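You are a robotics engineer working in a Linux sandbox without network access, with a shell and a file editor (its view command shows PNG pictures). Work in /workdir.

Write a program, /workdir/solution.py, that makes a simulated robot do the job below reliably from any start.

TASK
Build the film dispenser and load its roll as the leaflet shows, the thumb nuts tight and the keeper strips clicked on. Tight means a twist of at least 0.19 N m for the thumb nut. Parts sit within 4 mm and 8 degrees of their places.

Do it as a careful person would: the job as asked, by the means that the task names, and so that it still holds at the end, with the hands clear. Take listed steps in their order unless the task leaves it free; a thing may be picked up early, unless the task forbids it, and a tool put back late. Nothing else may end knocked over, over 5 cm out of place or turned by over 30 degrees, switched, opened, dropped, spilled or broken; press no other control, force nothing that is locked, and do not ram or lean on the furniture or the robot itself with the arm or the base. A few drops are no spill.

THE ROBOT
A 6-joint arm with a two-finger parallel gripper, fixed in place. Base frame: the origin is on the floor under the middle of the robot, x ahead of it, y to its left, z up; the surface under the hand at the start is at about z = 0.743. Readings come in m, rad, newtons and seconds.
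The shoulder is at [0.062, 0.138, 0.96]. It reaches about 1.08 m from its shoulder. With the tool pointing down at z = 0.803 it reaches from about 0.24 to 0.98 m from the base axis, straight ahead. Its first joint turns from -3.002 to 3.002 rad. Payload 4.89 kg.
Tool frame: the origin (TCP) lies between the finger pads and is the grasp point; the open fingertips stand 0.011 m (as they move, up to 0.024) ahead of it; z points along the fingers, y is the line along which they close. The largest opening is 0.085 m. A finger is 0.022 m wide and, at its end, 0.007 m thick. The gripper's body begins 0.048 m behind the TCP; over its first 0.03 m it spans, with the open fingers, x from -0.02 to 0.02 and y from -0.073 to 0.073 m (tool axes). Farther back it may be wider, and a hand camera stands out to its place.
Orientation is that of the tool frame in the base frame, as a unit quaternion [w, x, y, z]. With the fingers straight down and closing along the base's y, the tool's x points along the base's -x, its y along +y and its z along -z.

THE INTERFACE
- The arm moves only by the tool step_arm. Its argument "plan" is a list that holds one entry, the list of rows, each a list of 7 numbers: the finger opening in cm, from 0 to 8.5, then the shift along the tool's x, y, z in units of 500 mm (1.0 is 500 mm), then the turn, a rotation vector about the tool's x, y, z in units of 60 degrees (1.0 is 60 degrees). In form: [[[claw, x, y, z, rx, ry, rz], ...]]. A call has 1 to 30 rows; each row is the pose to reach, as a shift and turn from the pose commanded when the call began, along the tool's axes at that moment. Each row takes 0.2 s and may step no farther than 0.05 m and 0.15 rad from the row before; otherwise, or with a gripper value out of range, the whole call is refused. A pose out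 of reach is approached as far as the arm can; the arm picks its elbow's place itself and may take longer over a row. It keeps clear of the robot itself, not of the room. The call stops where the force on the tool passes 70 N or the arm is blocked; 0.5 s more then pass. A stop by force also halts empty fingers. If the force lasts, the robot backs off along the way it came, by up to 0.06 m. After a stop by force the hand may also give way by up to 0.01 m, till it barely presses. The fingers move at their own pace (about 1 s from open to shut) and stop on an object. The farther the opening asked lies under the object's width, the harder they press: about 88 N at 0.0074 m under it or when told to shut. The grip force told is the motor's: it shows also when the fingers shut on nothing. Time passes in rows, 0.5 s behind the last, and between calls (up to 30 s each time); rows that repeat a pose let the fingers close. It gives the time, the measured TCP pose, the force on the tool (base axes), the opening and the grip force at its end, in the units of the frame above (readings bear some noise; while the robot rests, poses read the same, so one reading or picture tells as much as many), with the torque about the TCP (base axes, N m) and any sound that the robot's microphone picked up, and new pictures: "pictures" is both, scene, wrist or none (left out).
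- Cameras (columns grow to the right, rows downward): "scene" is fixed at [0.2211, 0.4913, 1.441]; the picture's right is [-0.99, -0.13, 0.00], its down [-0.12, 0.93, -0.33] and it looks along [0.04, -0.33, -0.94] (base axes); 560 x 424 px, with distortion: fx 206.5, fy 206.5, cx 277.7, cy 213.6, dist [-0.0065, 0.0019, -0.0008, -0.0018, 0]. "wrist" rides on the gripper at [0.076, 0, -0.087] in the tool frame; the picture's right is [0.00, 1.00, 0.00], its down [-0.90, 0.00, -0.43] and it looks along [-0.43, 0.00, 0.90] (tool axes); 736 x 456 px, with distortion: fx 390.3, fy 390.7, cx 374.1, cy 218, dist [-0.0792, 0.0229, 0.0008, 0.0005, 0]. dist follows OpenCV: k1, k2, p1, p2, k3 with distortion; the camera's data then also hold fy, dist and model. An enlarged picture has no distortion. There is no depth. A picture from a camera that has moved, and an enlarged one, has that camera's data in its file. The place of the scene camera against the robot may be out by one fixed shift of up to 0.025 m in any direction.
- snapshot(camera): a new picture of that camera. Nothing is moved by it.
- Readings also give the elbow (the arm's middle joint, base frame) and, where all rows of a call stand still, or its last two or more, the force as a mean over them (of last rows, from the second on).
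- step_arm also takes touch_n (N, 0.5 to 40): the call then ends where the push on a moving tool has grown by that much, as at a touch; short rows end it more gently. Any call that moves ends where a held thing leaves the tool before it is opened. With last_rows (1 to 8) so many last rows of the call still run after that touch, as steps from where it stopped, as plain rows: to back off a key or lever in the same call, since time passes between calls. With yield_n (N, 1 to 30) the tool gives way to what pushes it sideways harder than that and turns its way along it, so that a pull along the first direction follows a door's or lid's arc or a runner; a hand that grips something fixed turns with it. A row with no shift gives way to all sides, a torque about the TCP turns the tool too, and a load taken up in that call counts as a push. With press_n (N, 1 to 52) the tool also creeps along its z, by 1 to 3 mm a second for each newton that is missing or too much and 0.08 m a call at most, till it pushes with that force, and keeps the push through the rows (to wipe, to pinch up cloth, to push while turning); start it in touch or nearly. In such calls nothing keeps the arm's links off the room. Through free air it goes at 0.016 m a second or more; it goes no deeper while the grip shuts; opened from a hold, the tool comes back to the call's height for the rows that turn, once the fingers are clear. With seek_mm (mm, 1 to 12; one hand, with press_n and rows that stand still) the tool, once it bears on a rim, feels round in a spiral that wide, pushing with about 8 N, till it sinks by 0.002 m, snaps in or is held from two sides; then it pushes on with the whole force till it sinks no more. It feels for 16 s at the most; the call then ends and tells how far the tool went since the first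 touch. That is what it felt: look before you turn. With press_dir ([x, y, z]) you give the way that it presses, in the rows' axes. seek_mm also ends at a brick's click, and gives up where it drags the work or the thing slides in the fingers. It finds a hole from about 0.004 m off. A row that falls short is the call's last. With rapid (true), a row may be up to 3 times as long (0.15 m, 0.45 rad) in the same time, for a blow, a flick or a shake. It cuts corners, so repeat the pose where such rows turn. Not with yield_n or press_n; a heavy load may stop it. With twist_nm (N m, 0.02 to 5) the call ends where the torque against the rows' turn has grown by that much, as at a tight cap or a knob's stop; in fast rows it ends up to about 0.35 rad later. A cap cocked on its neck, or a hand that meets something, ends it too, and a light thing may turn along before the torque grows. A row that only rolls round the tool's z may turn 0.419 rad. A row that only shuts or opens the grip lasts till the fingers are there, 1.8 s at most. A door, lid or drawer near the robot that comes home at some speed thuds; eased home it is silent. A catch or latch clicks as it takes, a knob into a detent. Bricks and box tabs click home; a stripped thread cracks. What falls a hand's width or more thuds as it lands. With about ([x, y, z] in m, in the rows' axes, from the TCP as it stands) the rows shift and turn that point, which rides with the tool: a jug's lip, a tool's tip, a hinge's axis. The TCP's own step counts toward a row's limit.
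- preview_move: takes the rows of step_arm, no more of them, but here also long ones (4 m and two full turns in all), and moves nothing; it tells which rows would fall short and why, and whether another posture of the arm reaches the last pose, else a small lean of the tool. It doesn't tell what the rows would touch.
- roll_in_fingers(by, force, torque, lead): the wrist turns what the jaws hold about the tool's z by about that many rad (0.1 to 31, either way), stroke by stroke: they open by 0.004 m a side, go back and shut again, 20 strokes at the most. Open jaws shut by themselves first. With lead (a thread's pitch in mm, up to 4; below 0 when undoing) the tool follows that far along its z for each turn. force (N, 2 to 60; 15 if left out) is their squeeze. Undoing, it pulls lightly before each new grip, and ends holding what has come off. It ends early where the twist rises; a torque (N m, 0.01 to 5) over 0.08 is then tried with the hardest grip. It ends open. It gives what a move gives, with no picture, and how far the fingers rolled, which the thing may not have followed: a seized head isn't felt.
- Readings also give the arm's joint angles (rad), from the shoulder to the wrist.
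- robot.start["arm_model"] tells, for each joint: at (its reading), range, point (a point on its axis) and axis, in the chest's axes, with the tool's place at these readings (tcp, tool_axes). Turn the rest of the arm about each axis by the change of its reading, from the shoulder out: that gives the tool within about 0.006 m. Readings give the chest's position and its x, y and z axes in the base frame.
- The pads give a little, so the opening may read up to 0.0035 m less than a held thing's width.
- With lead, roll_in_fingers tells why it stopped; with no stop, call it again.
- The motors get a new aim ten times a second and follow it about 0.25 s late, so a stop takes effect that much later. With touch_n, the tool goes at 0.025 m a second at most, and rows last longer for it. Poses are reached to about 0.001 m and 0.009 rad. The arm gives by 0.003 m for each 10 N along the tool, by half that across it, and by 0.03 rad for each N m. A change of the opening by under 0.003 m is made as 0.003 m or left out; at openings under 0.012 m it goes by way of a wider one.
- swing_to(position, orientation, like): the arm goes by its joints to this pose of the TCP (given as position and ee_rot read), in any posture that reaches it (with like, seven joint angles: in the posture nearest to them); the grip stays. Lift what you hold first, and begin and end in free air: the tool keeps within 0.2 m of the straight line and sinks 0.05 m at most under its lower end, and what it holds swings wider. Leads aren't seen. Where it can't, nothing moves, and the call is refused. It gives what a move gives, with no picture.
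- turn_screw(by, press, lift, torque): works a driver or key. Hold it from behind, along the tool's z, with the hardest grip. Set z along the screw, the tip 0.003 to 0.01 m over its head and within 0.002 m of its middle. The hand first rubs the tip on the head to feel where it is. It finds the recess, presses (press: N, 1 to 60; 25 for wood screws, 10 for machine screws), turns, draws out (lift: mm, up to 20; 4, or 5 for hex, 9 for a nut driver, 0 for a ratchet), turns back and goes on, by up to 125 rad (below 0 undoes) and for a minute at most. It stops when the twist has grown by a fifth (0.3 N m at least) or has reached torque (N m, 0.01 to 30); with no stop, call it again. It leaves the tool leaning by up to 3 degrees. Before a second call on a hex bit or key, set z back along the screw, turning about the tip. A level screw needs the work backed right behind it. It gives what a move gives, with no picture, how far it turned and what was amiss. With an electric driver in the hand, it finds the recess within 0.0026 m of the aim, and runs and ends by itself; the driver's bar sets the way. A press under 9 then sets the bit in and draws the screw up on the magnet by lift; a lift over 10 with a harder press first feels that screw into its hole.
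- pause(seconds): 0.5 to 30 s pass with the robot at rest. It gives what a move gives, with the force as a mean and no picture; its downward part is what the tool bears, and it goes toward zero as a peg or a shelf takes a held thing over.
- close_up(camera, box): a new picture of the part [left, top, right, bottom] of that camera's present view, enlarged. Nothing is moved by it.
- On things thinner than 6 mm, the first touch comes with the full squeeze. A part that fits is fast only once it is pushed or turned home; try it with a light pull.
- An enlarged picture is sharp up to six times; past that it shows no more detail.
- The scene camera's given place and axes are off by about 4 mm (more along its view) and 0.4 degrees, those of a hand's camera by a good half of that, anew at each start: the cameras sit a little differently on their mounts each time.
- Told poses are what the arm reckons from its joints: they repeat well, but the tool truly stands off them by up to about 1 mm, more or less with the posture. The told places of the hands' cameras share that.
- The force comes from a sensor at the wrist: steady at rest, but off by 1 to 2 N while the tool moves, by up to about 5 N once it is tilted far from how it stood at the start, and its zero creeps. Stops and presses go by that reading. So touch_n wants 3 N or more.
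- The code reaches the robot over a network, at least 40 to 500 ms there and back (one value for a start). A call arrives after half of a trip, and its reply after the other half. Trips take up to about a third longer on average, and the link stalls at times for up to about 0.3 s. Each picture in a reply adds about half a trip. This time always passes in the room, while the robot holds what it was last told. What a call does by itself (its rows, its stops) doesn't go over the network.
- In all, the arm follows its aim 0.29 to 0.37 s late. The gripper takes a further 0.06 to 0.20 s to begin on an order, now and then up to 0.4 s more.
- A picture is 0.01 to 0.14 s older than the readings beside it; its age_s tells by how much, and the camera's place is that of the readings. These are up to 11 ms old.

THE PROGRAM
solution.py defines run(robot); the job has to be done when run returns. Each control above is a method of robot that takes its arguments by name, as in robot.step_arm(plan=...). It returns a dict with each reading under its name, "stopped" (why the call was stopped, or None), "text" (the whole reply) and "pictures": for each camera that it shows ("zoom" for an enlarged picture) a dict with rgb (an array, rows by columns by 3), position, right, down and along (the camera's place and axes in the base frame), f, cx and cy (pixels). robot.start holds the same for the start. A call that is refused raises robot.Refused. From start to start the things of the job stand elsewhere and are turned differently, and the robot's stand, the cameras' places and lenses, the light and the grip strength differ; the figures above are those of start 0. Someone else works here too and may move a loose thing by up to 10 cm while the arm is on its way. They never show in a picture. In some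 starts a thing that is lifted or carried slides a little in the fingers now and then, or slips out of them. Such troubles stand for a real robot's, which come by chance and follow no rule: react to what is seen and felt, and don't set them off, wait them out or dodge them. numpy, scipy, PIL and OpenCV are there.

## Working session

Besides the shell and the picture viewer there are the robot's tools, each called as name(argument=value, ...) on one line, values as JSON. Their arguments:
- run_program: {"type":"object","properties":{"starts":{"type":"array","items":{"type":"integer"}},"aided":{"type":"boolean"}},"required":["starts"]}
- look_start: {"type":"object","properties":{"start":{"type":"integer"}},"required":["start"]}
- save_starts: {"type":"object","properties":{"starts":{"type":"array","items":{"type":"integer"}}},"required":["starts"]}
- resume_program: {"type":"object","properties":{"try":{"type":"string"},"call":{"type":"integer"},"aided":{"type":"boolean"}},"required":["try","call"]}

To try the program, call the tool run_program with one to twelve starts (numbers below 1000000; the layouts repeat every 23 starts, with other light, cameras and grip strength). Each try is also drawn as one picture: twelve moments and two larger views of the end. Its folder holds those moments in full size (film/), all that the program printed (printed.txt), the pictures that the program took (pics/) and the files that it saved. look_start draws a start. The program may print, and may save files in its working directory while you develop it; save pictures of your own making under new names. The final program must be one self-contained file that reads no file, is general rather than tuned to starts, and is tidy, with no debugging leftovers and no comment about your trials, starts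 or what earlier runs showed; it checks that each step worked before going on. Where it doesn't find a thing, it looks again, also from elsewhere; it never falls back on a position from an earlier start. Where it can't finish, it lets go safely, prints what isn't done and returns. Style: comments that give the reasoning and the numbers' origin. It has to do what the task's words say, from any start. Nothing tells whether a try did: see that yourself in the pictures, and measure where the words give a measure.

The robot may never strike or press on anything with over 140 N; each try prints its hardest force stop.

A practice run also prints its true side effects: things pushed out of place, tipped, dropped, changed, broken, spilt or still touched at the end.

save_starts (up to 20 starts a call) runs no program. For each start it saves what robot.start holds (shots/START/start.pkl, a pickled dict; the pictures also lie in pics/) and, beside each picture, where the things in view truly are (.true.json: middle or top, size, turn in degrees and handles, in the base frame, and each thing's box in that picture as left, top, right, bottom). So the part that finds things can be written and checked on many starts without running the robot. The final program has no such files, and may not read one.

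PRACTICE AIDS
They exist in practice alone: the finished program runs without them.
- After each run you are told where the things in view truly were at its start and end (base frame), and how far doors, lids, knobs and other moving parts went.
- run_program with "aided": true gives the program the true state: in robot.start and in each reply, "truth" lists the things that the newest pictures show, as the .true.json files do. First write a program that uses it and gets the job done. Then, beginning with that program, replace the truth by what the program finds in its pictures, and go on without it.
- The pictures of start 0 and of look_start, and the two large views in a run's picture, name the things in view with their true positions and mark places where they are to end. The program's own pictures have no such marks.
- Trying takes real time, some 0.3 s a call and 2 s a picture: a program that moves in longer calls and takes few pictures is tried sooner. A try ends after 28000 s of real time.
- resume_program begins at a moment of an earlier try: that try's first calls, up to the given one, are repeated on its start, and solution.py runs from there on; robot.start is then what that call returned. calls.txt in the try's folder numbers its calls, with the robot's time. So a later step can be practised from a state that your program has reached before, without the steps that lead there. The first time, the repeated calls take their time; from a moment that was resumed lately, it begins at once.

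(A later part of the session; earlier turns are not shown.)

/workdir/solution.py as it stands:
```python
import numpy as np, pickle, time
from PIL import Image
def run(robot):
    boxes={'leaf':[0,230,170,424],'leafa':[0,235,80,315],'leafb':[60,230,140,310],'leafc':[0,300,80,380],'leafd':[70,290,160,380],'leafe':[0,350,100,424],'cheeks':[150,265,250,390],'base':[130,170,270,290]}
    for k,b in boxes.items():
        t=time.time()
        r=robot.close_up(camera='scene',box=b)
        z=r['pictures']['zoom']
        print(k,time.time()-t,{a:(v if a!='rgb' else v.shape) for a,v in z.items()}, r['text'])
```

```bash
mkdir -p /workdir/dev; cd /workdir; cat > dev/common.py <<'EOF'
import numpy as np, pickle, time, cv2
from scipy.spatial.transform import Rotation as Rot
def qR(q): return Rot.from_quat([q[1],q[2],q[3],q[0]]).as_matrix()
def down(yaw):
    """tool pointing down, tool -x (the camera's looking way) along yaw"""
    c,s=np.cos(yaw),np.sin(yaw)
    return np.array([[-c,-s,0],[-s,c,0],[0,0,-1.]])
class Arm:
    def __init__(s,robot):
        s.r=robot; s.last=robot.start; s.p=np.array(s.last['position']); s.R=qR(s.last['ee_rot']); s.claw=min(8.5,s.last['width']*100); s.n=0
    def rows(s,poses,claw=None,**kw):
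        if claw is not None: s.claw=claw
        rows=[[s.claw,*(s.R.T@(p-s.p)/0.5),*(Rot.from_matrix(s.R.T@R).as_rotvec()/np.radians(60))] for p,R in poses]
        r=s.r.step_arm(plan=[[[float(v) for v in x] for x in rows]],**kw)
        s.last=r
        if r['stopped'] or 'press_n' in kw or 'yield_n' in kw:
            s.p=np.array(r['position']); s.R=qR(r['ee_rot'])
        else: s.p,s.R=poses[-1]
        return r
    def go(s,p,R=None,step=0.045,rstep=0.14,**kw):
        p=np.array(p,float); R=s.R if R is None else R
        rv=Rot.from_matrix(s.R.T@R).as_rotvec()
        n=int(max(1,np.ceil(np.linalg.norm(p-s.p)/step),np.ceil(np.linalg.norm(rv)/rstep)))
        poses=[(s.p+(p-s.p)*i/n, s.R@Rot.from_rotvec(rv*i/n).as_matrix()) for i in range(1,n+1)]
        for i in range(0,n,30):
            r=s.rows(poses[i:i+30],**kw)
            if r['stopped']: print('STOP',r['stopped']); break
        return r
    def snap(s,name,box=None,cam='wrist'):
        r=s.r.snapshot(camera=cam) if box is None else s.r.close_up(camera=cam,box=[int(b) for b in box])
        pic=list(r['pictures'].values())[0]
        pic=dict(pic); pic['tcp']=np.array(s.last['position']); pic['R']=qR(s.last['ee_rot']); pic['truth']=r.get('truth')
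        pickle.dump(pic,open(f'{name}.pkl','wb'))
        cv2.imwrite(f'{name}.png',pic['rgb'][:,:,::-1])
        return pic
def project(pic,P):
    d=np.asarray(P)-pic['position']; x=d@pic['right']/(d@pic['along']); y=d@pic['down']/(d@pic['along'])
    if 'dist' in pic:
        k1,k2,p1,p2,k3=pic['dist']; r2=x*x+y*y; g=1+k1*r2+k2*r2*r2+k3*r2**3
        x,y=x*g+2*p1*x*y+p2*(r2+2*x*x), y*g+p1*(r2+2*y*y)+2*p2*x*y
    return np.stack([pic['cx']+pic['f']*x,pic['cy']+pic.get('fy',pic['f'])*y],-1)
CAM=np.array([0.076,0,-0.087]); LOOK=np.array([-0.43,0,0.903])
def aim(target,dist,yaw,lean):
    """lean: additional pitch so camera looks more level"""
    R=down(yaw)@Rot.from_rotvec([0,-lean,0]).as_matrix()
    return np.array(target)-R@(LOOK*dist+CAM),R
EOF
cat dev/common.py > solution.py; cat >> solution.py <<'EOF'
def run(robot):
    a=Arm(robot)
    T=robot.start['truth']
    print(type(T), str(T)[:300])
    sc=robot.start['pictures']['scene']
    def hit(u,v,z=0.743):
        d=sc['along']+sc['right']*(u-sc['cx'])/sc['f']+sc['down']*(v-sc['cy'])/sc['f']
        return sc['position']+d*(z-sc['position'][2])/d[2]
    A,B=hit(108,237),hit(150,352); print(A,B)
    n=np.cross(B-A,[0,0,1]); n/=np.linalg.norm(n)
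    c=(A+B)/2+n*0.06+[0,0,0.14]
    yaw=np.arctan2(n[1],n[0])
    p,R=aim(c,0.42,yaw,np.radians(25))
    r=a.go(p,R); print(r['text'])
    a.snap('leaf')
    for i in range(3):
        for j in range(3):
            a.snap(f'leaf{i}{j}',[140+j*140,20+i*110,140+j*140+200,20+i*110+150])
EOF
```

```text
(no output)
```

run_program(starts=[0], aided=true)

```text
start 0: the program ran to its end; ended at 8 s after 11 calls; force stops 0; side effects: none; picture: runs/005_start0/film.png
truly, at the start (base frame, m): dispenser base middle [0.573, 0.339, 0.758], turned -47.0 degrees; side cheek middle [0.459, 0.551, 0.764], turned -130.0 degrees; side cheek middle [0.445, 0.708, 0.764], turned -57.0 degrees; cradle roller middle [0.792, 0.083, 0.764], turned -45.0 degrees; guide bar middle [0.717, 0.007, 0.759], turned -45.0 degrees; cradle roller middle [0.835, 0.127, 0.764], turned -45.0 degrees; guide bar middle [0.752, 0.043, 0.759], turned -45.0 degrees; narrow film roll middle [0.793, 0.375, 0.764], turned -48.0 degrees; dish post middle [0.388, 0.749, 0.761], turned 160.0 degrees; cup dish middle [0.319, 0.371, 0.754], turned -36.0 degrees; thumb nut middle [0.28, 0.695, 0.751], turned -57.0 degrees; thumb nut middle [0.284, 0.456, 0.751], turned 172.0 degrees; thumb nut middle [0.573, 0.597, 0.751], turned 11.0 degrees; thumb nut middle [0.217, 0.521, 0.751], turned 29.0 degrees; keeper strip middle [0.314, 0.571, 0.749], turned 132.0 degrees; keeper strip middle [0.538, 0.147, 0.749], turned 35.0 degrees
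truly, at the end (base frame, m): dispenser base middle [0.573, 0.339, 0.758], turned -47.0 degrees; side cheek middle [0.459, 0.551, 0.764], turned -130.0 degrees; side cheek middle [0.445, 0.708, 0.764], turned -57.0 degrees; cradle roller middle [0.792, 0.083, 0.764], turned -45.0 degrees; guide bar middle [0.717, 0.007, 0.759], turned -45.0 degrees; cradle roller middle [0.835, 0.127, 0.764], turned -45.0 degrees; guide bar middle [0.752, 0.043, 0.759], turned -45.0 degrees; narrow film roll middle [0.793, 0.375, 0.764], turned -48.0 degrees; dish post middle [0.388, 0.749, 0.761], turned 160.0 degrees; cup dish middle [0.319, 0.371, 0.754], turned -36.0 degrees; thumb nut middle [0.28, 0.695, 0.751], turned -57.0 degrees; thumb nut middle [0.284, 0.456, 0.751], turned 172.0 degrees; thumb nut middle [0.573, 0.597, 0.751], turned 11.0 degrees; thumb nut middle [0.217, 0.521, 0.751], turned 29.0 degrees; keeper strip middle [0.314, 0.571, 0.749], turned 132.0 degrees; keeper strip middle [0.538, 0.147, 0.749], turned 35.0 degrees
<class 'list'> [{'name': 'dispenser base', 'centre': [0.573, 0.339, 0.758], 'size': [0.299, 0.207, 0.03], 'yaw': -47.0, 'tilt': 0, 'foot_top_z': [0.743, 0.773]}, {'name': 'side cheek', 'centre': [0.459, 0.551, 0.764], 'size': [0.06, 0.123, 0.043], 'yaw': -130.0, 'tilt': 0, 'foot_top_z': [0.743, 0.786]}, {'name': '
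[0.82234714 0.40504913 0.743     ] [0.5653584 0.7146266 0.743    ]
clock: 3.2
position: [0.5727, 0.4582, 1.1034]
ee_rot: [0.204, -0.332, 0.918, 0.072]
force: [0.5, 0.1, 0.0]
moment: [-0.02, 0.06, 0.06]
width: 0.0851
gripper_force: 0.1
joint angles: [0.506, 0.232, 0.0, 1.576, 2.239, 1.494, -0.171]
elbow: [0.142, 0.054, 1.3739]
joints allow a turn about the tool's z of: [3.142, -2.793]
chest position: [-0.0001, 0.0001, 0.96]
chest axes: [[1.0, 0.0, 0.0], [0.0, 1.0, 0.0], [0.0, 0.0, 1.0]]
```

```bash
cd /workdir; ls runs/005_start0 runs/005_start0/*/; cat runs/005_start0/calls.txt | cut -c1-200
```

```text
runs/005_start0:
calls.txt
film
film.png
leaf.pkl
leaf.png
leaf00.pkl
leaf00.png
leaf01.pkl
leaf01.png
leaf02.pkl
leaf02.png
leaf10.pkl
leaf10.png
leaf11.pkl
leaf11.png
leaf12.pkl
leaf12.png
leaf20.pkl
leaf20.png
leaf21.pkl
leaf21.png
leaf22.pkl
leaf22.png
pics
printed.txt
solution.py

runs/005_start0/film/:
00_0s.png
01_0s.png
02_0s.png
03_5s.png
04_5s.png
05_5s.png
06_5s.png
07_5s.png
08_5s.png
09_8s.png
10_8s.png
11_8s.png

runs/005_start0/pics/:
000_scene.json
000_scene.png
000_wrist.json
000_wrist.png
002_wrist.json
002_wrist.png
003_zoom.json
003_zoom.png
004_zoom.json
004_zoom.png
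005_zoom.json
005_zoom.png
007_zoom.json
007_zoom.png
008_zoom.json
008_zoom.png
009_zoom.json
009_zoom.png
010_zoom.json
010_zoom.png
011_zoom.json
011_zoom.png
012_zoom.json
012_zoom.png
1 3.2 s step_arm
2 3.6 s snapshot
3 4.1 s close_up
4 4.7 s close_up
5 5.2 s close_up
6 5.8 s close_up
7 6.2 s close_up
8 6.7 s close_up
9 7.2 s close_up
10 7.7 s close_up
11 8.2 s close_up
```

View /workdir/runs/005_start0/leaf.png

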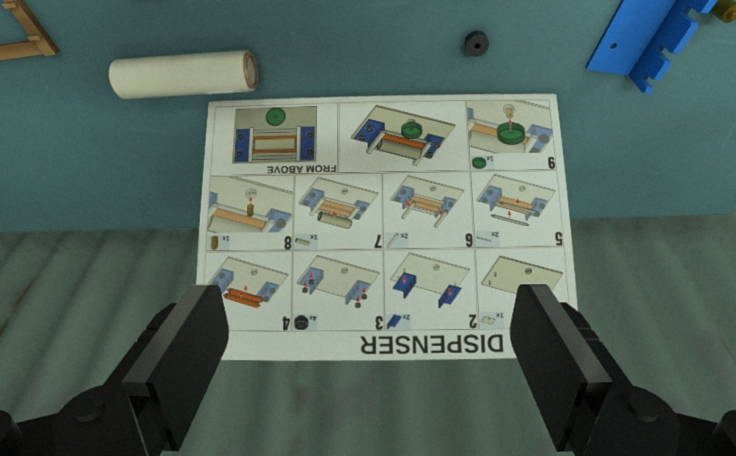

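```bash
cd /workdir; cat dev/common.py > solution.py; cat >> solution.py <<'EOF'
def run(robot):
    a=Arm(robot)
    sc=robot.start['pictures']['scene']
    A,B=np.array([0.82234714,0.40504913,0.743]),np.array([0.5653584,0.7146266,0.743])
    n=np.cross(B-A,[0,0,1]); n/=np.linalg.norm(n)
    c=(A+B)/2+n*0.06+[0,0,0.14]
    yaw=np.arctan2(n[1],n[0])
    p,R=aim(c,0.42,yaw,np.radians(25))
    r=a.go(p,R)
    cs={1:(522,285),2:(430,288),3:(338,290),4:(246,290),5:(518,210),6:(428,210),7:(340,212),8:(250,212),9:(512,135),10:(402,137),11:(272,138)}
    for k,(u,v) in cs.items():
        w=56 if k<10 else 66
        a.snap(f'p{k}',[u-w,v-w*0.75,u+w,v+w*0.75])
EOF
```

```text
(no output)
```

run_program(starts=[0], aided=true)

```text
start 0: the program ran to its end; ended at 9 s after 12 calls; force stops 0; side effects: none; picture: runs/006_start0/film.png
truly, at the start (base frame, m): dispenser base middle [0.573, 0.339, 0.758], turned -47.0 degrees; side cheek middle [0.459, 0.551, 0.764], turned -130.0 degrees; side cheek middle [0.445, 0.708, 0.764], turned -57.0 degrees; cradle roller middle [0.792, 0.083, 0.764], turned -45.0 degrees; guide bar middle [0.717, 0.007, 0.759], turned -45.0 degrees; cradle roller middle [0.835, 0.127, 0.764], turned -45.0 degrees; guide bar middle [0.752, 0.043, 0.759], turned -45.0 degrees; narrow film roll middle [0.793, 0.375, 0.764], turned -48.0 degrees; dish post middle [0.388, 0.749, 0.761], turned 160.0 degrees; cup dish middle [0.319, 0.371, 0.754], turned -36.0 degrees; thumb nut middle [0.28, 0.695, 0.751], turned -57.0 degrees; thumb nut middle [0.284, 0.456, 0.751], turned 172.0 degrees; thumb nut middle [0.573, 0.597, 0.751], turned 11.0 degrees; thumb nut middle [0.217, 0.521, 0.751], turned 29.0 degrees; keeper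 strip middle [0.314, 0.571, 0.749], turned 132.0 degrees; keeper strip middle [0.538, 0.147, 0.749], turned 35.0 degrees
truly, at the end (base frame, m): dispenser base middle [0.573, 0.339, 0.758], turned -47.0 degrees; side cheek middle [0.459, 0.551, 0.764], turned -130.0 degrees; side cheek middle [0.445, 0.708, 0.764], turned -57.0 degrees; cradle roller middle [0.792, 0.083, 0.764], turned -45.0 degrees; guide bar middle [0.717, 0.007, 0.759], turned -45.0 degrees; cradle roller middle [0.835, 0.127, 0.764], turned -45.0 degrees; guide bar middle [0.752, 0.043, 0.759], turned -45.0 degrees; narrow film roll middle [0.793, 0.375, 0.764], turned -48.0 degrees; dish post middle [0.388, 0.749, 0.761], turned 160.0 degrees; cup dish middle [0.319, 0.371, 0.754], turned -36.0 degrees; thumb nut middle [0.28, 0.695, 0.751], turned -57.0 degrees; thumb nut middle [0.284, 0.456, 0.751], turned 172.0 degrees; thumb nut middle [0.573, 0.597, 0.751], turned 11.0 degrees; thumb nut middle [0.217, 0.521, 0.751], turned 29.0 degrees; keeper strip middle [0.314, 0.571, 0.749], turned 132.0 degrees; keeper strip middle [0.538, 0.147, 0.749], turned 35.0 degrees
```

```bash
cd /workdir; cat > dev/mont.py <<'EOF'
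import sys,cv2,numpy as np
def mont(files,out,cols=3,scale=1.0,flip=False,label=True):
    ims=[cv2.imread(f) if isinstance(f,str) else f for f in files]
    if flip: ims=[i[::-1,::-1].copy() for i in ims]
    ims=[cv2.resize(i,None,fx=scale,fy=scale,interpolation=cv2.INTER_AREA if scale<1 else cv2.INTER_CUBIC) for i in ims]
    h=max(i.shape[0] for i in ims); w=max(i.shape[1] for i in ims)
    rows=(len(ims)+cols-1)//cols
    W=np.zeros((rows*h,cols*w,3),np.uint8)
    for k,i in enumerate(ims):
        if label and isinstance(files[k],str): cv2.putText(i,'/'.join(files[k].split('/')[-3:])[-34:],(3,12),0,0.4,(0,255,255),1)
        W[k//cols*h:k//cols*h+i.shape[0],k%cols*w:k%cols*w+i.shape[1]]=i
    cv2.imwrite(out,W)
if __name__=='__main__':
    a=sys.argv[1:]
    mont(a[3:],'/workdir/pics/m.png',int(a[0]),float(a[1]),a[2]=='f')
EOF
r=runs/006_start0; python3 dev/mont.py 3 0.9 f $r/p{1,2,3,4,5,6}.png; cp pics/m.png pics/m1.png; python3 dev/mont.py 3 0.9 f $r/p{7,8,9,10,11}.png
```

```text
(no output)
```

View /workdir/pics/m1.png

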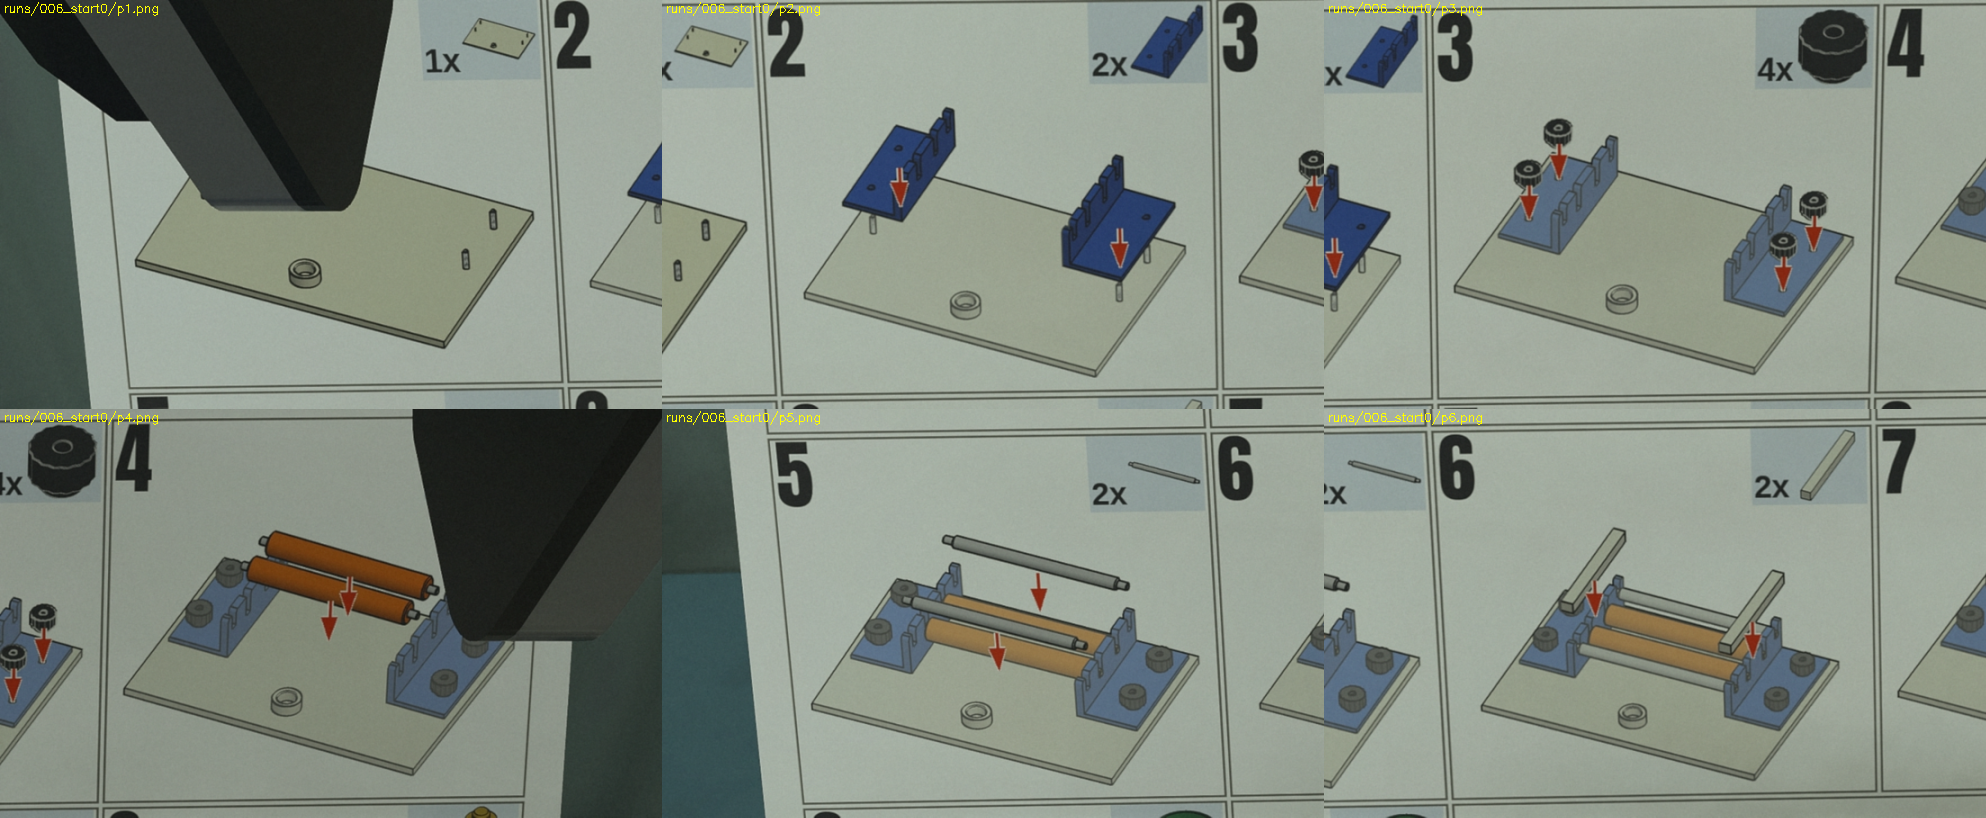

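View /workdir/pics/m.png

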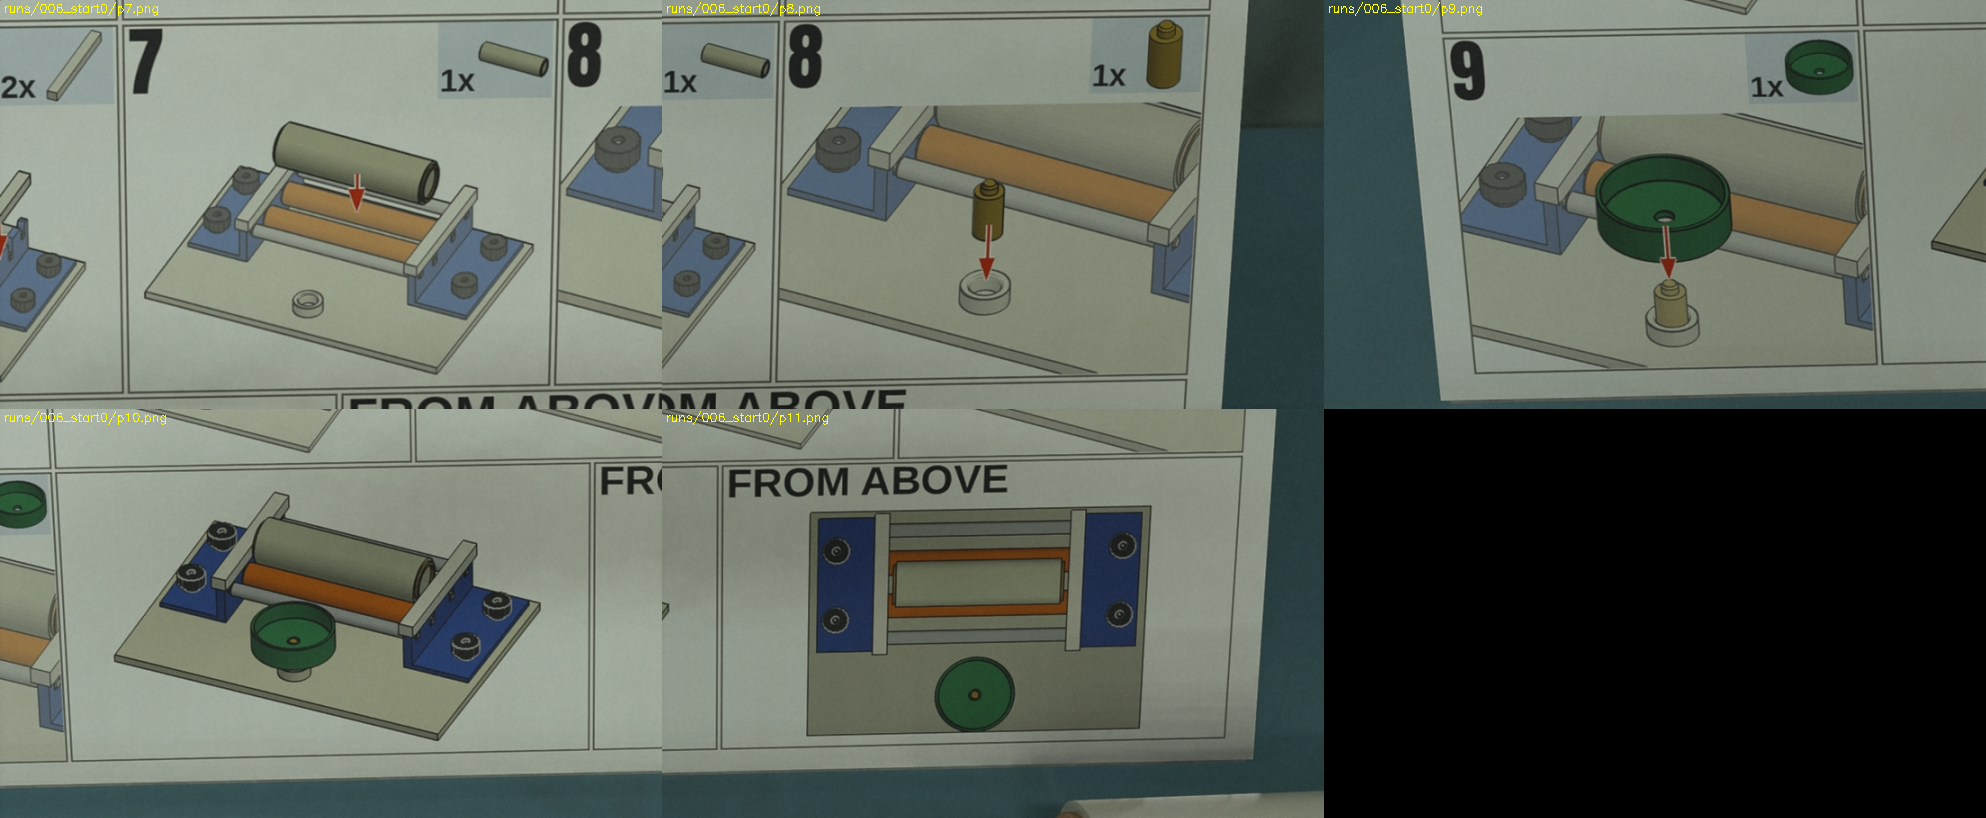

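```bash
cd /workdir; cat dev/common.py > solution.py; cat >> solution.py <<'EOF'
def run(robot):
    a=Arm(robot)
    T=robot.start['truth']
    get=lambda n:[t for t in T if t['name']==n]
    def look(name,c,yaw,dist,lean,half):
        p,R=aim(c,dist,np.radians(yaw),np.radians(lean))
        a.go(p,R)
        pic=a.snap(name+'_f')
        u,v=project(pic,np.array(c)); w=half/dist*390
        a.snap(name,[u-w*1.6,v-w,u+w*1.6,v+w])
    b=get('dispenser base')[0]
    bc=np.array(b['centre']); ex=np.array([np.cos(np.radians(-47)),np.sin(np.radians(-47)),0]); ey=np.cross([0,0,1],ex)
    look('base',bc,43,0.33,-25,0.13)
    look('studs',bc+ex*0.125+ey*0.04,43,0.2,0,0.04)
    look('socket',bc-ey*0.065,43,0.2,0,0.02)
    ch=get('side cheek')[0]
    look('cheek_top',ch['centre'],50,0.24,-25,0.05)
    look('cheek_a',ch['centre'],50,0.22,20,0.05)
    look('cheek_b',ch['centre'],-40,0.22,25,0.05)
    ch=get('side cheek')[1]
    look('cheek_c',ch['centre'],123,0.22,20,0.05)
    look('cheek_d',ch['centre'],-57,0.22,20,0.05)
    look('post',get('dish post')[0]['centre'],43,0.2,25,0.025)
    look('nut',get('thumb nut')[0]['centre'],43,0.2,35,0.02)
    look('nut_top',get('thumb nut')[0]['centre'],43,0.2,-25,0.02)
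    k=get('keeper strip')[0]
    look('keep_a',k['centre'],42,0.22,35,0.04)
    look('keep_b',k['centre'],132,0.22,30,0.05)
    look('dish',get('cup dish')[0]['centre'],43,0.2,0,0.04)
    look('rack',get('cradle roller')[0]['centre'],43,0.25,10,0.09)
    look('rack2',get('cradle roller')[0]['centre'],-45,0.25,30,0.08)
    look('roll',get('narrow film roll')[0]['centre'],0,0.25,10,0.06)
EOF
```

```text
(no output)
```

run_program(starts=[0], aided=true)

```text
start 0: the program crashed; ended at 44 s after 36 calls; force stops 0; side effects: none; picture: runs/007_start0/film.png
truly, at the start (base frame, m): dispenser base middle [0.573, 0.339, 0.758], turned -47.0 degrees; side cheek middle [0.459, 0.551, 0.764], turned -130.0 degrees; side cheek middle [0.445, 0.708, 0.764], turned -57.0 degrees; cradle roller middle [0.792, 0.083, 0.764], turned -45.0 degrees; guide bar middle [0.717, 0.007, 0.759], turned -45.0 degrees; cradle roller middle [0.835, 0.127, 0.764], turned -45.0 degrees; guide bar middle [0.752, 0.043, 0.759], turned -45.0 degrees; narrow film roll middle [0.793, 0.375, 0.764], turned -48.0 degrees; dish post middle [0.388, 0.749, 0.761], turned 160.0 degrees; cup dish middle [0.319, 0.371, 0.754], turned -36.0 degrees; thumb nut middle [0.28, 0.695, 0.751], turned -57.0 degrees; thumb nut middle [0.284, 0.456, 0.751], turned 172.0 degrees; thumb nut middle [0.573, 0.597, 0.751], turned 11.0 degrees; thumb nut middle [0.217, 0.521, 0.751], turned 29.0 degrees; keeper strip middle [0.314, 0.571, 0.749], turned 132.0 degrees; keeper strip middle [0.538, 0.147, 0.749], turned 35.0 degrees
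truly, at the end (base frame, m): dispenser base middle [0.573, 0.339, 0.758], turned -47.0 degrees; side cheek middle [0.459, 0.551, 0.764], turned -130.0 degrees; side cheek middle [0.445, 0.708, 0.764], turned -57.0 degrees; cradle roller middle [0.792, 0.083, 0.764], turned -45.0 degrees; guide bar middle [0.717, 0.007, 0.759], turned -45.0 degrees; cradle roller middle [0.835, 0.127, 0.764], turned -45.0 degrees; guide bar middle [0.752, 0.043, 0.759], turned -45.0 degrees; narrow film roll middle [0.793, 0.375, 0.764], turned -48.0 degrees; dish post middle [0.388, 0.749, 0.761], turned 160.0 degrees; cup dish middle [0.319, 0.371, 0.754], turned -36.0 degrees; thumb nut middle [0.28, 0.695, 0.751], turned -57.0 degrees; thumb nut middle [0.284, 0.456, 0.751], turned 172.0 degrees; thumb nut middle [0.573, 0.597, 0.751], turned 11.0 degrees; thumb nut middle [0.217, 0.521, 0.751], turned 29.0 degrees; keeper strip middle [0.314, 0.571, 0.749], turned 132.0 degrees; keeper strip middle [0.538, 0.147, 0.749], turned 35.0 degrees
Traceback (most recent call last):
  File "solution.py", line 73, in run
    look('keep_a',k['centre'],42,0.22,35,0.04)
    ~~~~^^^^^^^^^^^^^^^^^^^^^^^^^^^^^^^^^^^^^^
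  File "solution.py", line 56, in look
    a.snap(name,[u-w*1.6,v-w,u+w*1.6,v+w])
    ~~~~~~^^^^^^^^^^^^^^^^^^^^^^^^^^^^^^^^
  File "solution.py", line 30, in snap
    r=s.r.snapshot(camera=cam) if box is None else s.r.close_up(camera=cam,box=[int(b) for b in box])
                                                   ~~~~~~~~~~~~^^^^^^^^^^^^^^^^^^^^^^^^^^^^^^^^^^^^^^
Refused: 465 is not a number from 0 to 456
```

```bash
cd /workdir; r=runs/007_start0; python3 dev/mont.py 3 0.9 f $r/{base,studs,socket,cheek_top,cheek_a,cheek_b,cheek_c,cheek_d,post,nut,nut_top,keep_a_f}.png
```

```text
(no output)
```

View /workdir/pics/m.png

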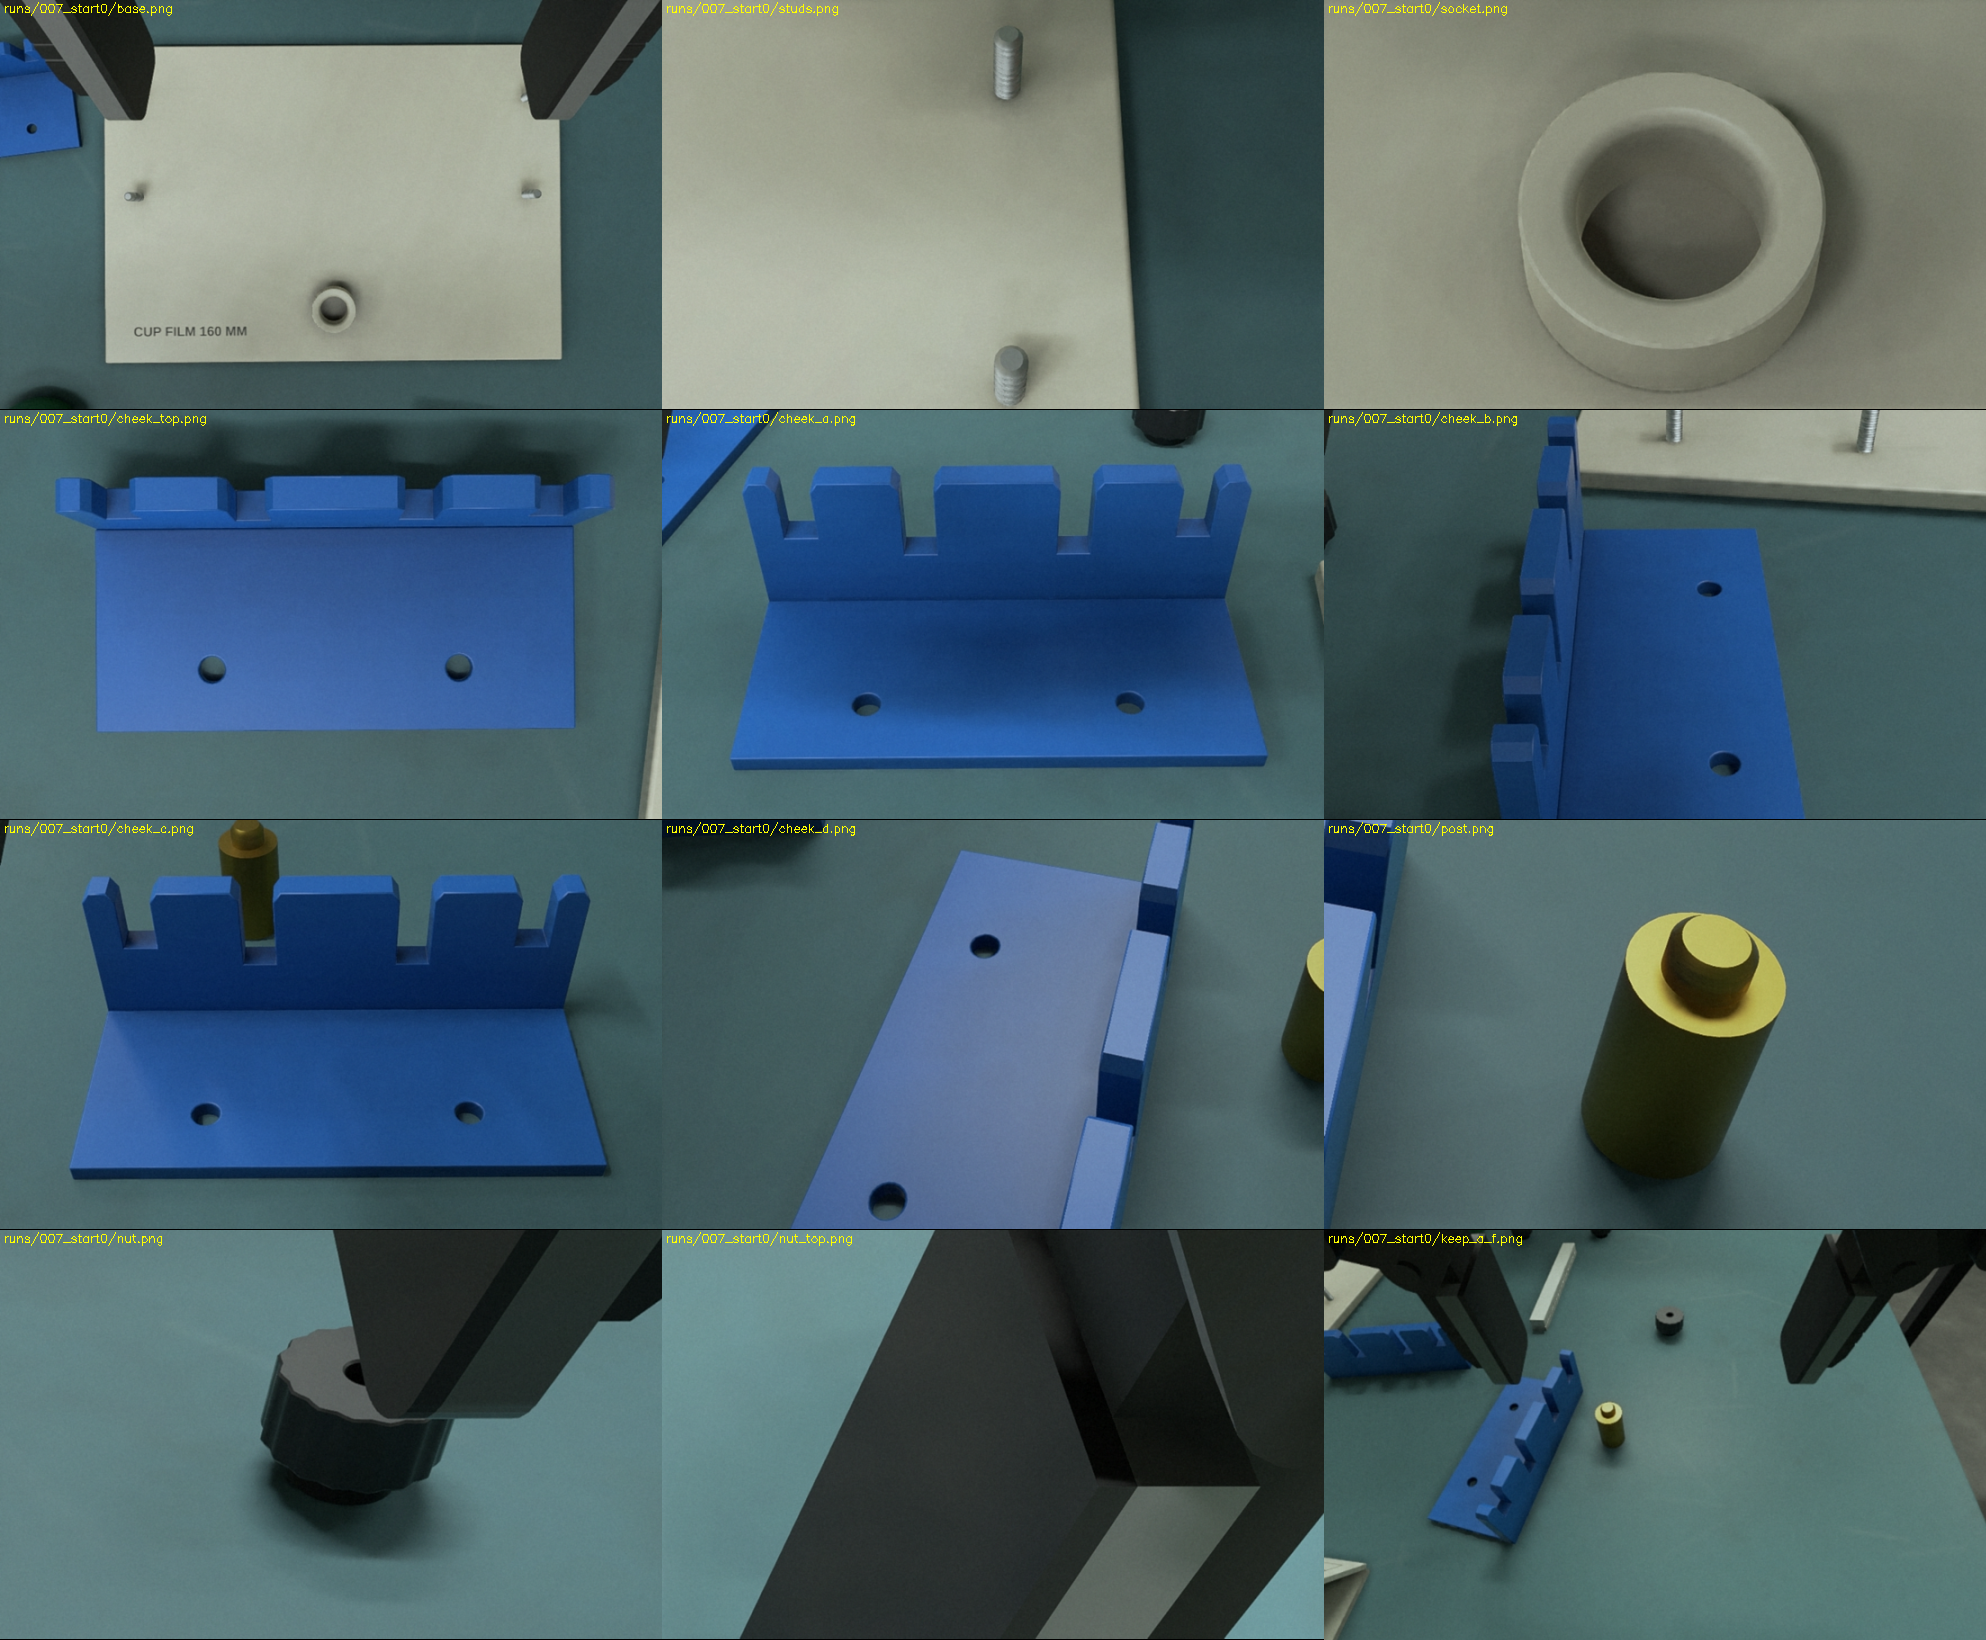

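```bash
cd /workdir; cat dev/common.py > solution.py; cat >> solution.py <<'EOF'
def run(robot):
    a=Arm(robot)
    T=robot.start['truth']
    get=lambda n:[t for t in T if t['name']==n]
    def look(name,c,yaw,dist,lean,half):
        p,R=aim(c,dist,np.radians(yaw),np.radians(lean))
        r=a.go(p,R)
        print(name,np.round(np.array(r['position'])-p,4),r['joint angles'])
        pic=a.snap(name+'_f')
        u,v=project(pic,np.array(c)); w=half/dist*390
        a.snap(name,np.clip([u-w*1.6,v-w,u+w*1.6,v+w],0,[736,456,736,456]))
    look('nut',get('thumb nut')[0]['centre'],43,0.2,45,0.02)
    look('nut_top',get('thumb nut')[0]['centre'],43,0.2,-25,0.02)
    look('post',get('dish post')[0]['centre'],43,0.2,40,0.025)
    k=get('keeper strip')[0]
    kc=np.array(k['centre']); kd=np.array([np.cos(np.radians(42)),np.sin(np.radians(42)),0])
    look('keep_a',kc-kd*0.065,42,0.2,42,0.018)
    look('keep_top',kc,132,0.22,-25,0.05)
    look('keep_b',k['centre'],132,0.22,35,0.05)
    look('dish',get('cup dish')[0]['centre'],43,0.2,0,0.04)
    look('dish2',get('cup dish')[0]['centre'],43,0.22,35,0.04)
    a.go(a.p+[0,0,0.1])
    look('rack',get('cradle roller')[0]['centre'],43,0.3,-20,0.13)
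    c=np.array(get('guide bar')[1]['centre'])+[0.02,0.02,0]+np.array([-0.7,0.7,0])*0.08
    look('rack1',c,43,0.2,-20,0.04)
    look('rack2',c,-45,0.25,30,0.08)
    look('roll',get('narrow film roll')[0]['centre'],0,0.25,10,0.06)
    sc=robot.start['pictures']['scene']
    # the hand from the side
    for name,yaw,claw in (('g1',0,8.5),('g2',0,2.4),('g3',0,0)):
        R=np.array([[0,0,1.],[0,-1,0],[1,0,0]])
        R=Rot.from_rotvec([0,0,0.9]).as_matrix()@down(0)@Rot.from_rotvec([0,-np.pi/2,0]).as_matrix()
        r=a.go([0.42,0.62,1.05],R,claw=claw); r=a.rows([(a.p,a.R)]*6)
        print(r['text'])
        u,v=project(sc,a.p-a.R[:,2]*0.06)
        a.snap(name,[u-90,v-70,u+90,v+70],'scene')
    for i,rz in enumerate((np.pi/2,np.pi/3)):
        r=a.go(a.p,a.R@Rot.from_rotvec([0,0,rz]).as_matrix()); print(r['text'])
        a.snap(f'g{4+i}',[u-90,v-70,u+90,v+70],'scene')
EOF
```

```text
(no output)
```

run_program(starts=[0], aided=true)

```text
start 0: the program ran to its end; ended at 71 s after 50 calls; force stops 0; side effects: none; picture: runs/008_start0/film.png
truly, at the start (base frame, m): dispenser base middle [0.573, 0.339, 0.758], turned -47.0 degrees; side cheek middle [0.459, 0.551, 0.764], turned -130.0 degrees; side cheek middle [0.445, 0.708, 0.764], turned -57.0 degrees; cradle roller middle [0.792, 0.083, 0.764], turned -45.0 degrees; guide bar middle [0.717, 0.007, 0.759], turned -45.0 degrees; cradle roller middle [0.835, 0.127, 0.764], turned -45.0 degrees; guide bar middle [0.752, 0.043, 0.759], turned -45.0 degrees; narrow film roll middle [0.793, 0.375, 0.764], turned -48.0 degrees; dish post middle [0.388, 0.749, 0.761], turned 160.0 degrees; cup dish middle [0.319, 0.371, 0.754], turned -36.0 degrees; thumb nut middle [0.28,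 0.695, 0.751], turned -57.0 degrees; thumb nut middle [0.284, 0.456, 0.751], turned 172.0 degrees; thumb nut middle [0.573, 0.597, 0.751], turned 11.0 degrees; thumb nut middle [0.217, 0.521, 0.751], turned 29.0 degrees; keeper strip middle [0.314, 0.571, 0.749], turned 132.0 degrees; keeper strip middle [0.538, 0.147, 0.749], turned 35.0 degrees
truly, at the end (base frame, m): dispenser base middle [0.573, 0.339, 0.758], turned -47.0 degrees; side cheek middle [0.459, 0.551, 0.764], turned -130.0 degrees; side cheek middle [0.445, 0.708, 0.764], turned -57.0 degrees; cradle roller middle [0.792, 0.083, 0.764], turned -45.0 degrees; guide bar middle [0.717, 0.007, 0.759], turned -45.0 degrees; cradle roller middle [0.835, 0.127, 0.764], turned -45.0 degrees; guide bar middle [0.752, 0.043, 0.759], turned -45.0 degrees; narrow film roll middle [0.793, 0.375, 0.764], turned -48.0 degrees; dish post middle [0.388, 0.749, 0.761], turned 160.0 degrees; thumb nut middle [0.28, 0.695, 0.751], turned -57.0 degrees; thumb nut middle [0.573, 0.597, 0.751], turned 11.0 degrees; thumb nut middle [0.217, 0.521, 0.751], turned 29.0 degrees; keeper strip middle [0.314, 0.571, 0.749], turned 132.0 degrees; keeper strip middle [0.538, 0.147, 0.749], turned 35.0 degrees; leaflet middle [0.758, 0.626, 0.872], turned -49.0 degrees
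 0.0136 -0.0199] [0.051, 0.983, 0.0, 0.609, 1.246, 1.852, -0.651]
rack1 [ 0.008   0.0075 -0.0179] [0.105, 0.85, 0.0, 1.124, 1.616, 1.836, -0.6]
rack2 [ 0.0089  0.0082 -0.0155] [0.288, 0.545, 0.0, 1.843, 2.583, 2.068, 1.004]
roll [ 0.0104  0.0098 -0.0332] [0.37, 0.801, 0.0, 1.196, 2.077, 1.672, 0.361]
clock: 53.9
position: [0.4409, 0.6386, 1.0215]
ee_rot: [0.606, -0.317, 0.667, 0.296]
force: [2.2, 1.7, 0.9]
mean force: [2.11, 1.66, 0.74]
moment: [0.0, 0.11, 0.17]
width: 0.0851
gripper_force: 0.1
joint angles: [0.829, 0.714, 0.0, 1.892, 4.084, 1.504, 0.005]
elbow: [0.2431, 0.2101, 1.281]
joints allow a turn about the tool's z of: [2.967, -2.967]
chest position: [-0.0001, 0.0001, 0.96]
chest axes: [[1.0, 0.0, 0.0], [0.0, 1.0, 0.0], [0.0, 0.0, 1.0]]
clock: 58.5
position: [0.4409, 0.6386, 1.0215]
ee_rot: [0.606, -0.317, 0.667, 0.296]
force: [2.2, 1.7, 0.6]
mean force: [2.1, 1.67, 0.73]
moment: [0.03, 0.09, 0.17]
width: 0.0235
gripper_force: 0.0
joint angles: [0.829, 0.714, 0.0, 1.892, 4.084, 1.504, 0.005]
elbow: [0.2431, 0.2101, 1.281]
joints allow a turn about the tool's z of: [2.967, -2.967]
chest position: [-0.0001, 0.0001, 0.96]
chest axes: [[1.0, 0.0, 0.0], [0.0, 1.0, 0.0], [0.0, 0.0, 1.0]]
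clock: 62.7
position: [0.4409, 0.6386, 1.0215]
ee_rot: [0.606, -0.317, 0.667, 0.296]
force: [2.1, 1.7, 0.7]
mean force: [2.1, 1.68, 0.73]
moment: [0.01, 0.1, 0.16]
width: 0.0
gripper_force: 70.2
joint angles: [0.829, 0.714, 0.0, 1.892, 4.084, 1.504, 0.005]
elbow: [0.2431, 0.2101, 1.281]
joints allow a turn about the tool's z of: [2.967, -2.967]
chest position: [-0.0001, 0.0001, 0.96]
chest axes: [[1.0, 0.0, 0.0], [0.0, 1.0, 0.0], [0.0, 0.0, 1.0]]
clock: 66.9
position: [0.441, 0.6396, 1.0213]
ee_rot: [0.217, 0.248, 0.696, 0.638]
force: [1.7, 1.8, 0.8]
moment: [-0.01, 0.1, 0.1]
width: 0.0
gripper_force: 69.8
joint angles: [0.829, 0.716, 0.0, 1.888, 4.084, 1.499, 1.58]
elbow: [0.2431, 0.2101, 1.281]
joints allow a turn about the tool's z of: [1.396, -4.538]
chest position: [-0.0001, 0.0001, 0.96]
chest axes: [[1.0, 0.0, 0.0], [0.0, 1.0, 0.0], [0.0, 0.0, 1.0]]
clock: 70.0
position: [0.441, 0.6396, 1.0216]
ee_rot: [-0.132, 0.564, 0.478, 0.66]
force: [1.6, 2.3, 1.1]
moment: [-0.04, 0.13, 0.04]
width: 0.0
gripper_force: 70.3
joint angles: [0.829, 0.714, 0.0, 1.888, 4.081, 1.499, 2.627]
elbow: [0.2431, 0.2101, 1.281]
joints allow a turn about the tool's z of: [0.349, -5.585]
chest position: [-0.0001, 0.0001, 0.96]
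chest axes: [[1.0, 0.0, 0.0], [0.0, 1.0, 0.0], [0.0, 0.0, 1.0]]
```

save_starts(starts=[23,24,36,46,59])

```text
shots/23: start.pkl, pics/000_scene.true.json, pics/000_wrist.true.json
shots/24: start.pkl, pics/000_scene.true.json, pics/000_wrist.true.json
shots/36: start.pkl, pics/000_scene.true.json, pics/000_wrist.true.json
shots/46: start.pkl, pics/000_scene.true.json, pics/000_wrist.true.json
shots/59: start.pkl, pics/000_scene.true.json, pics/000_wrist.true.json
```

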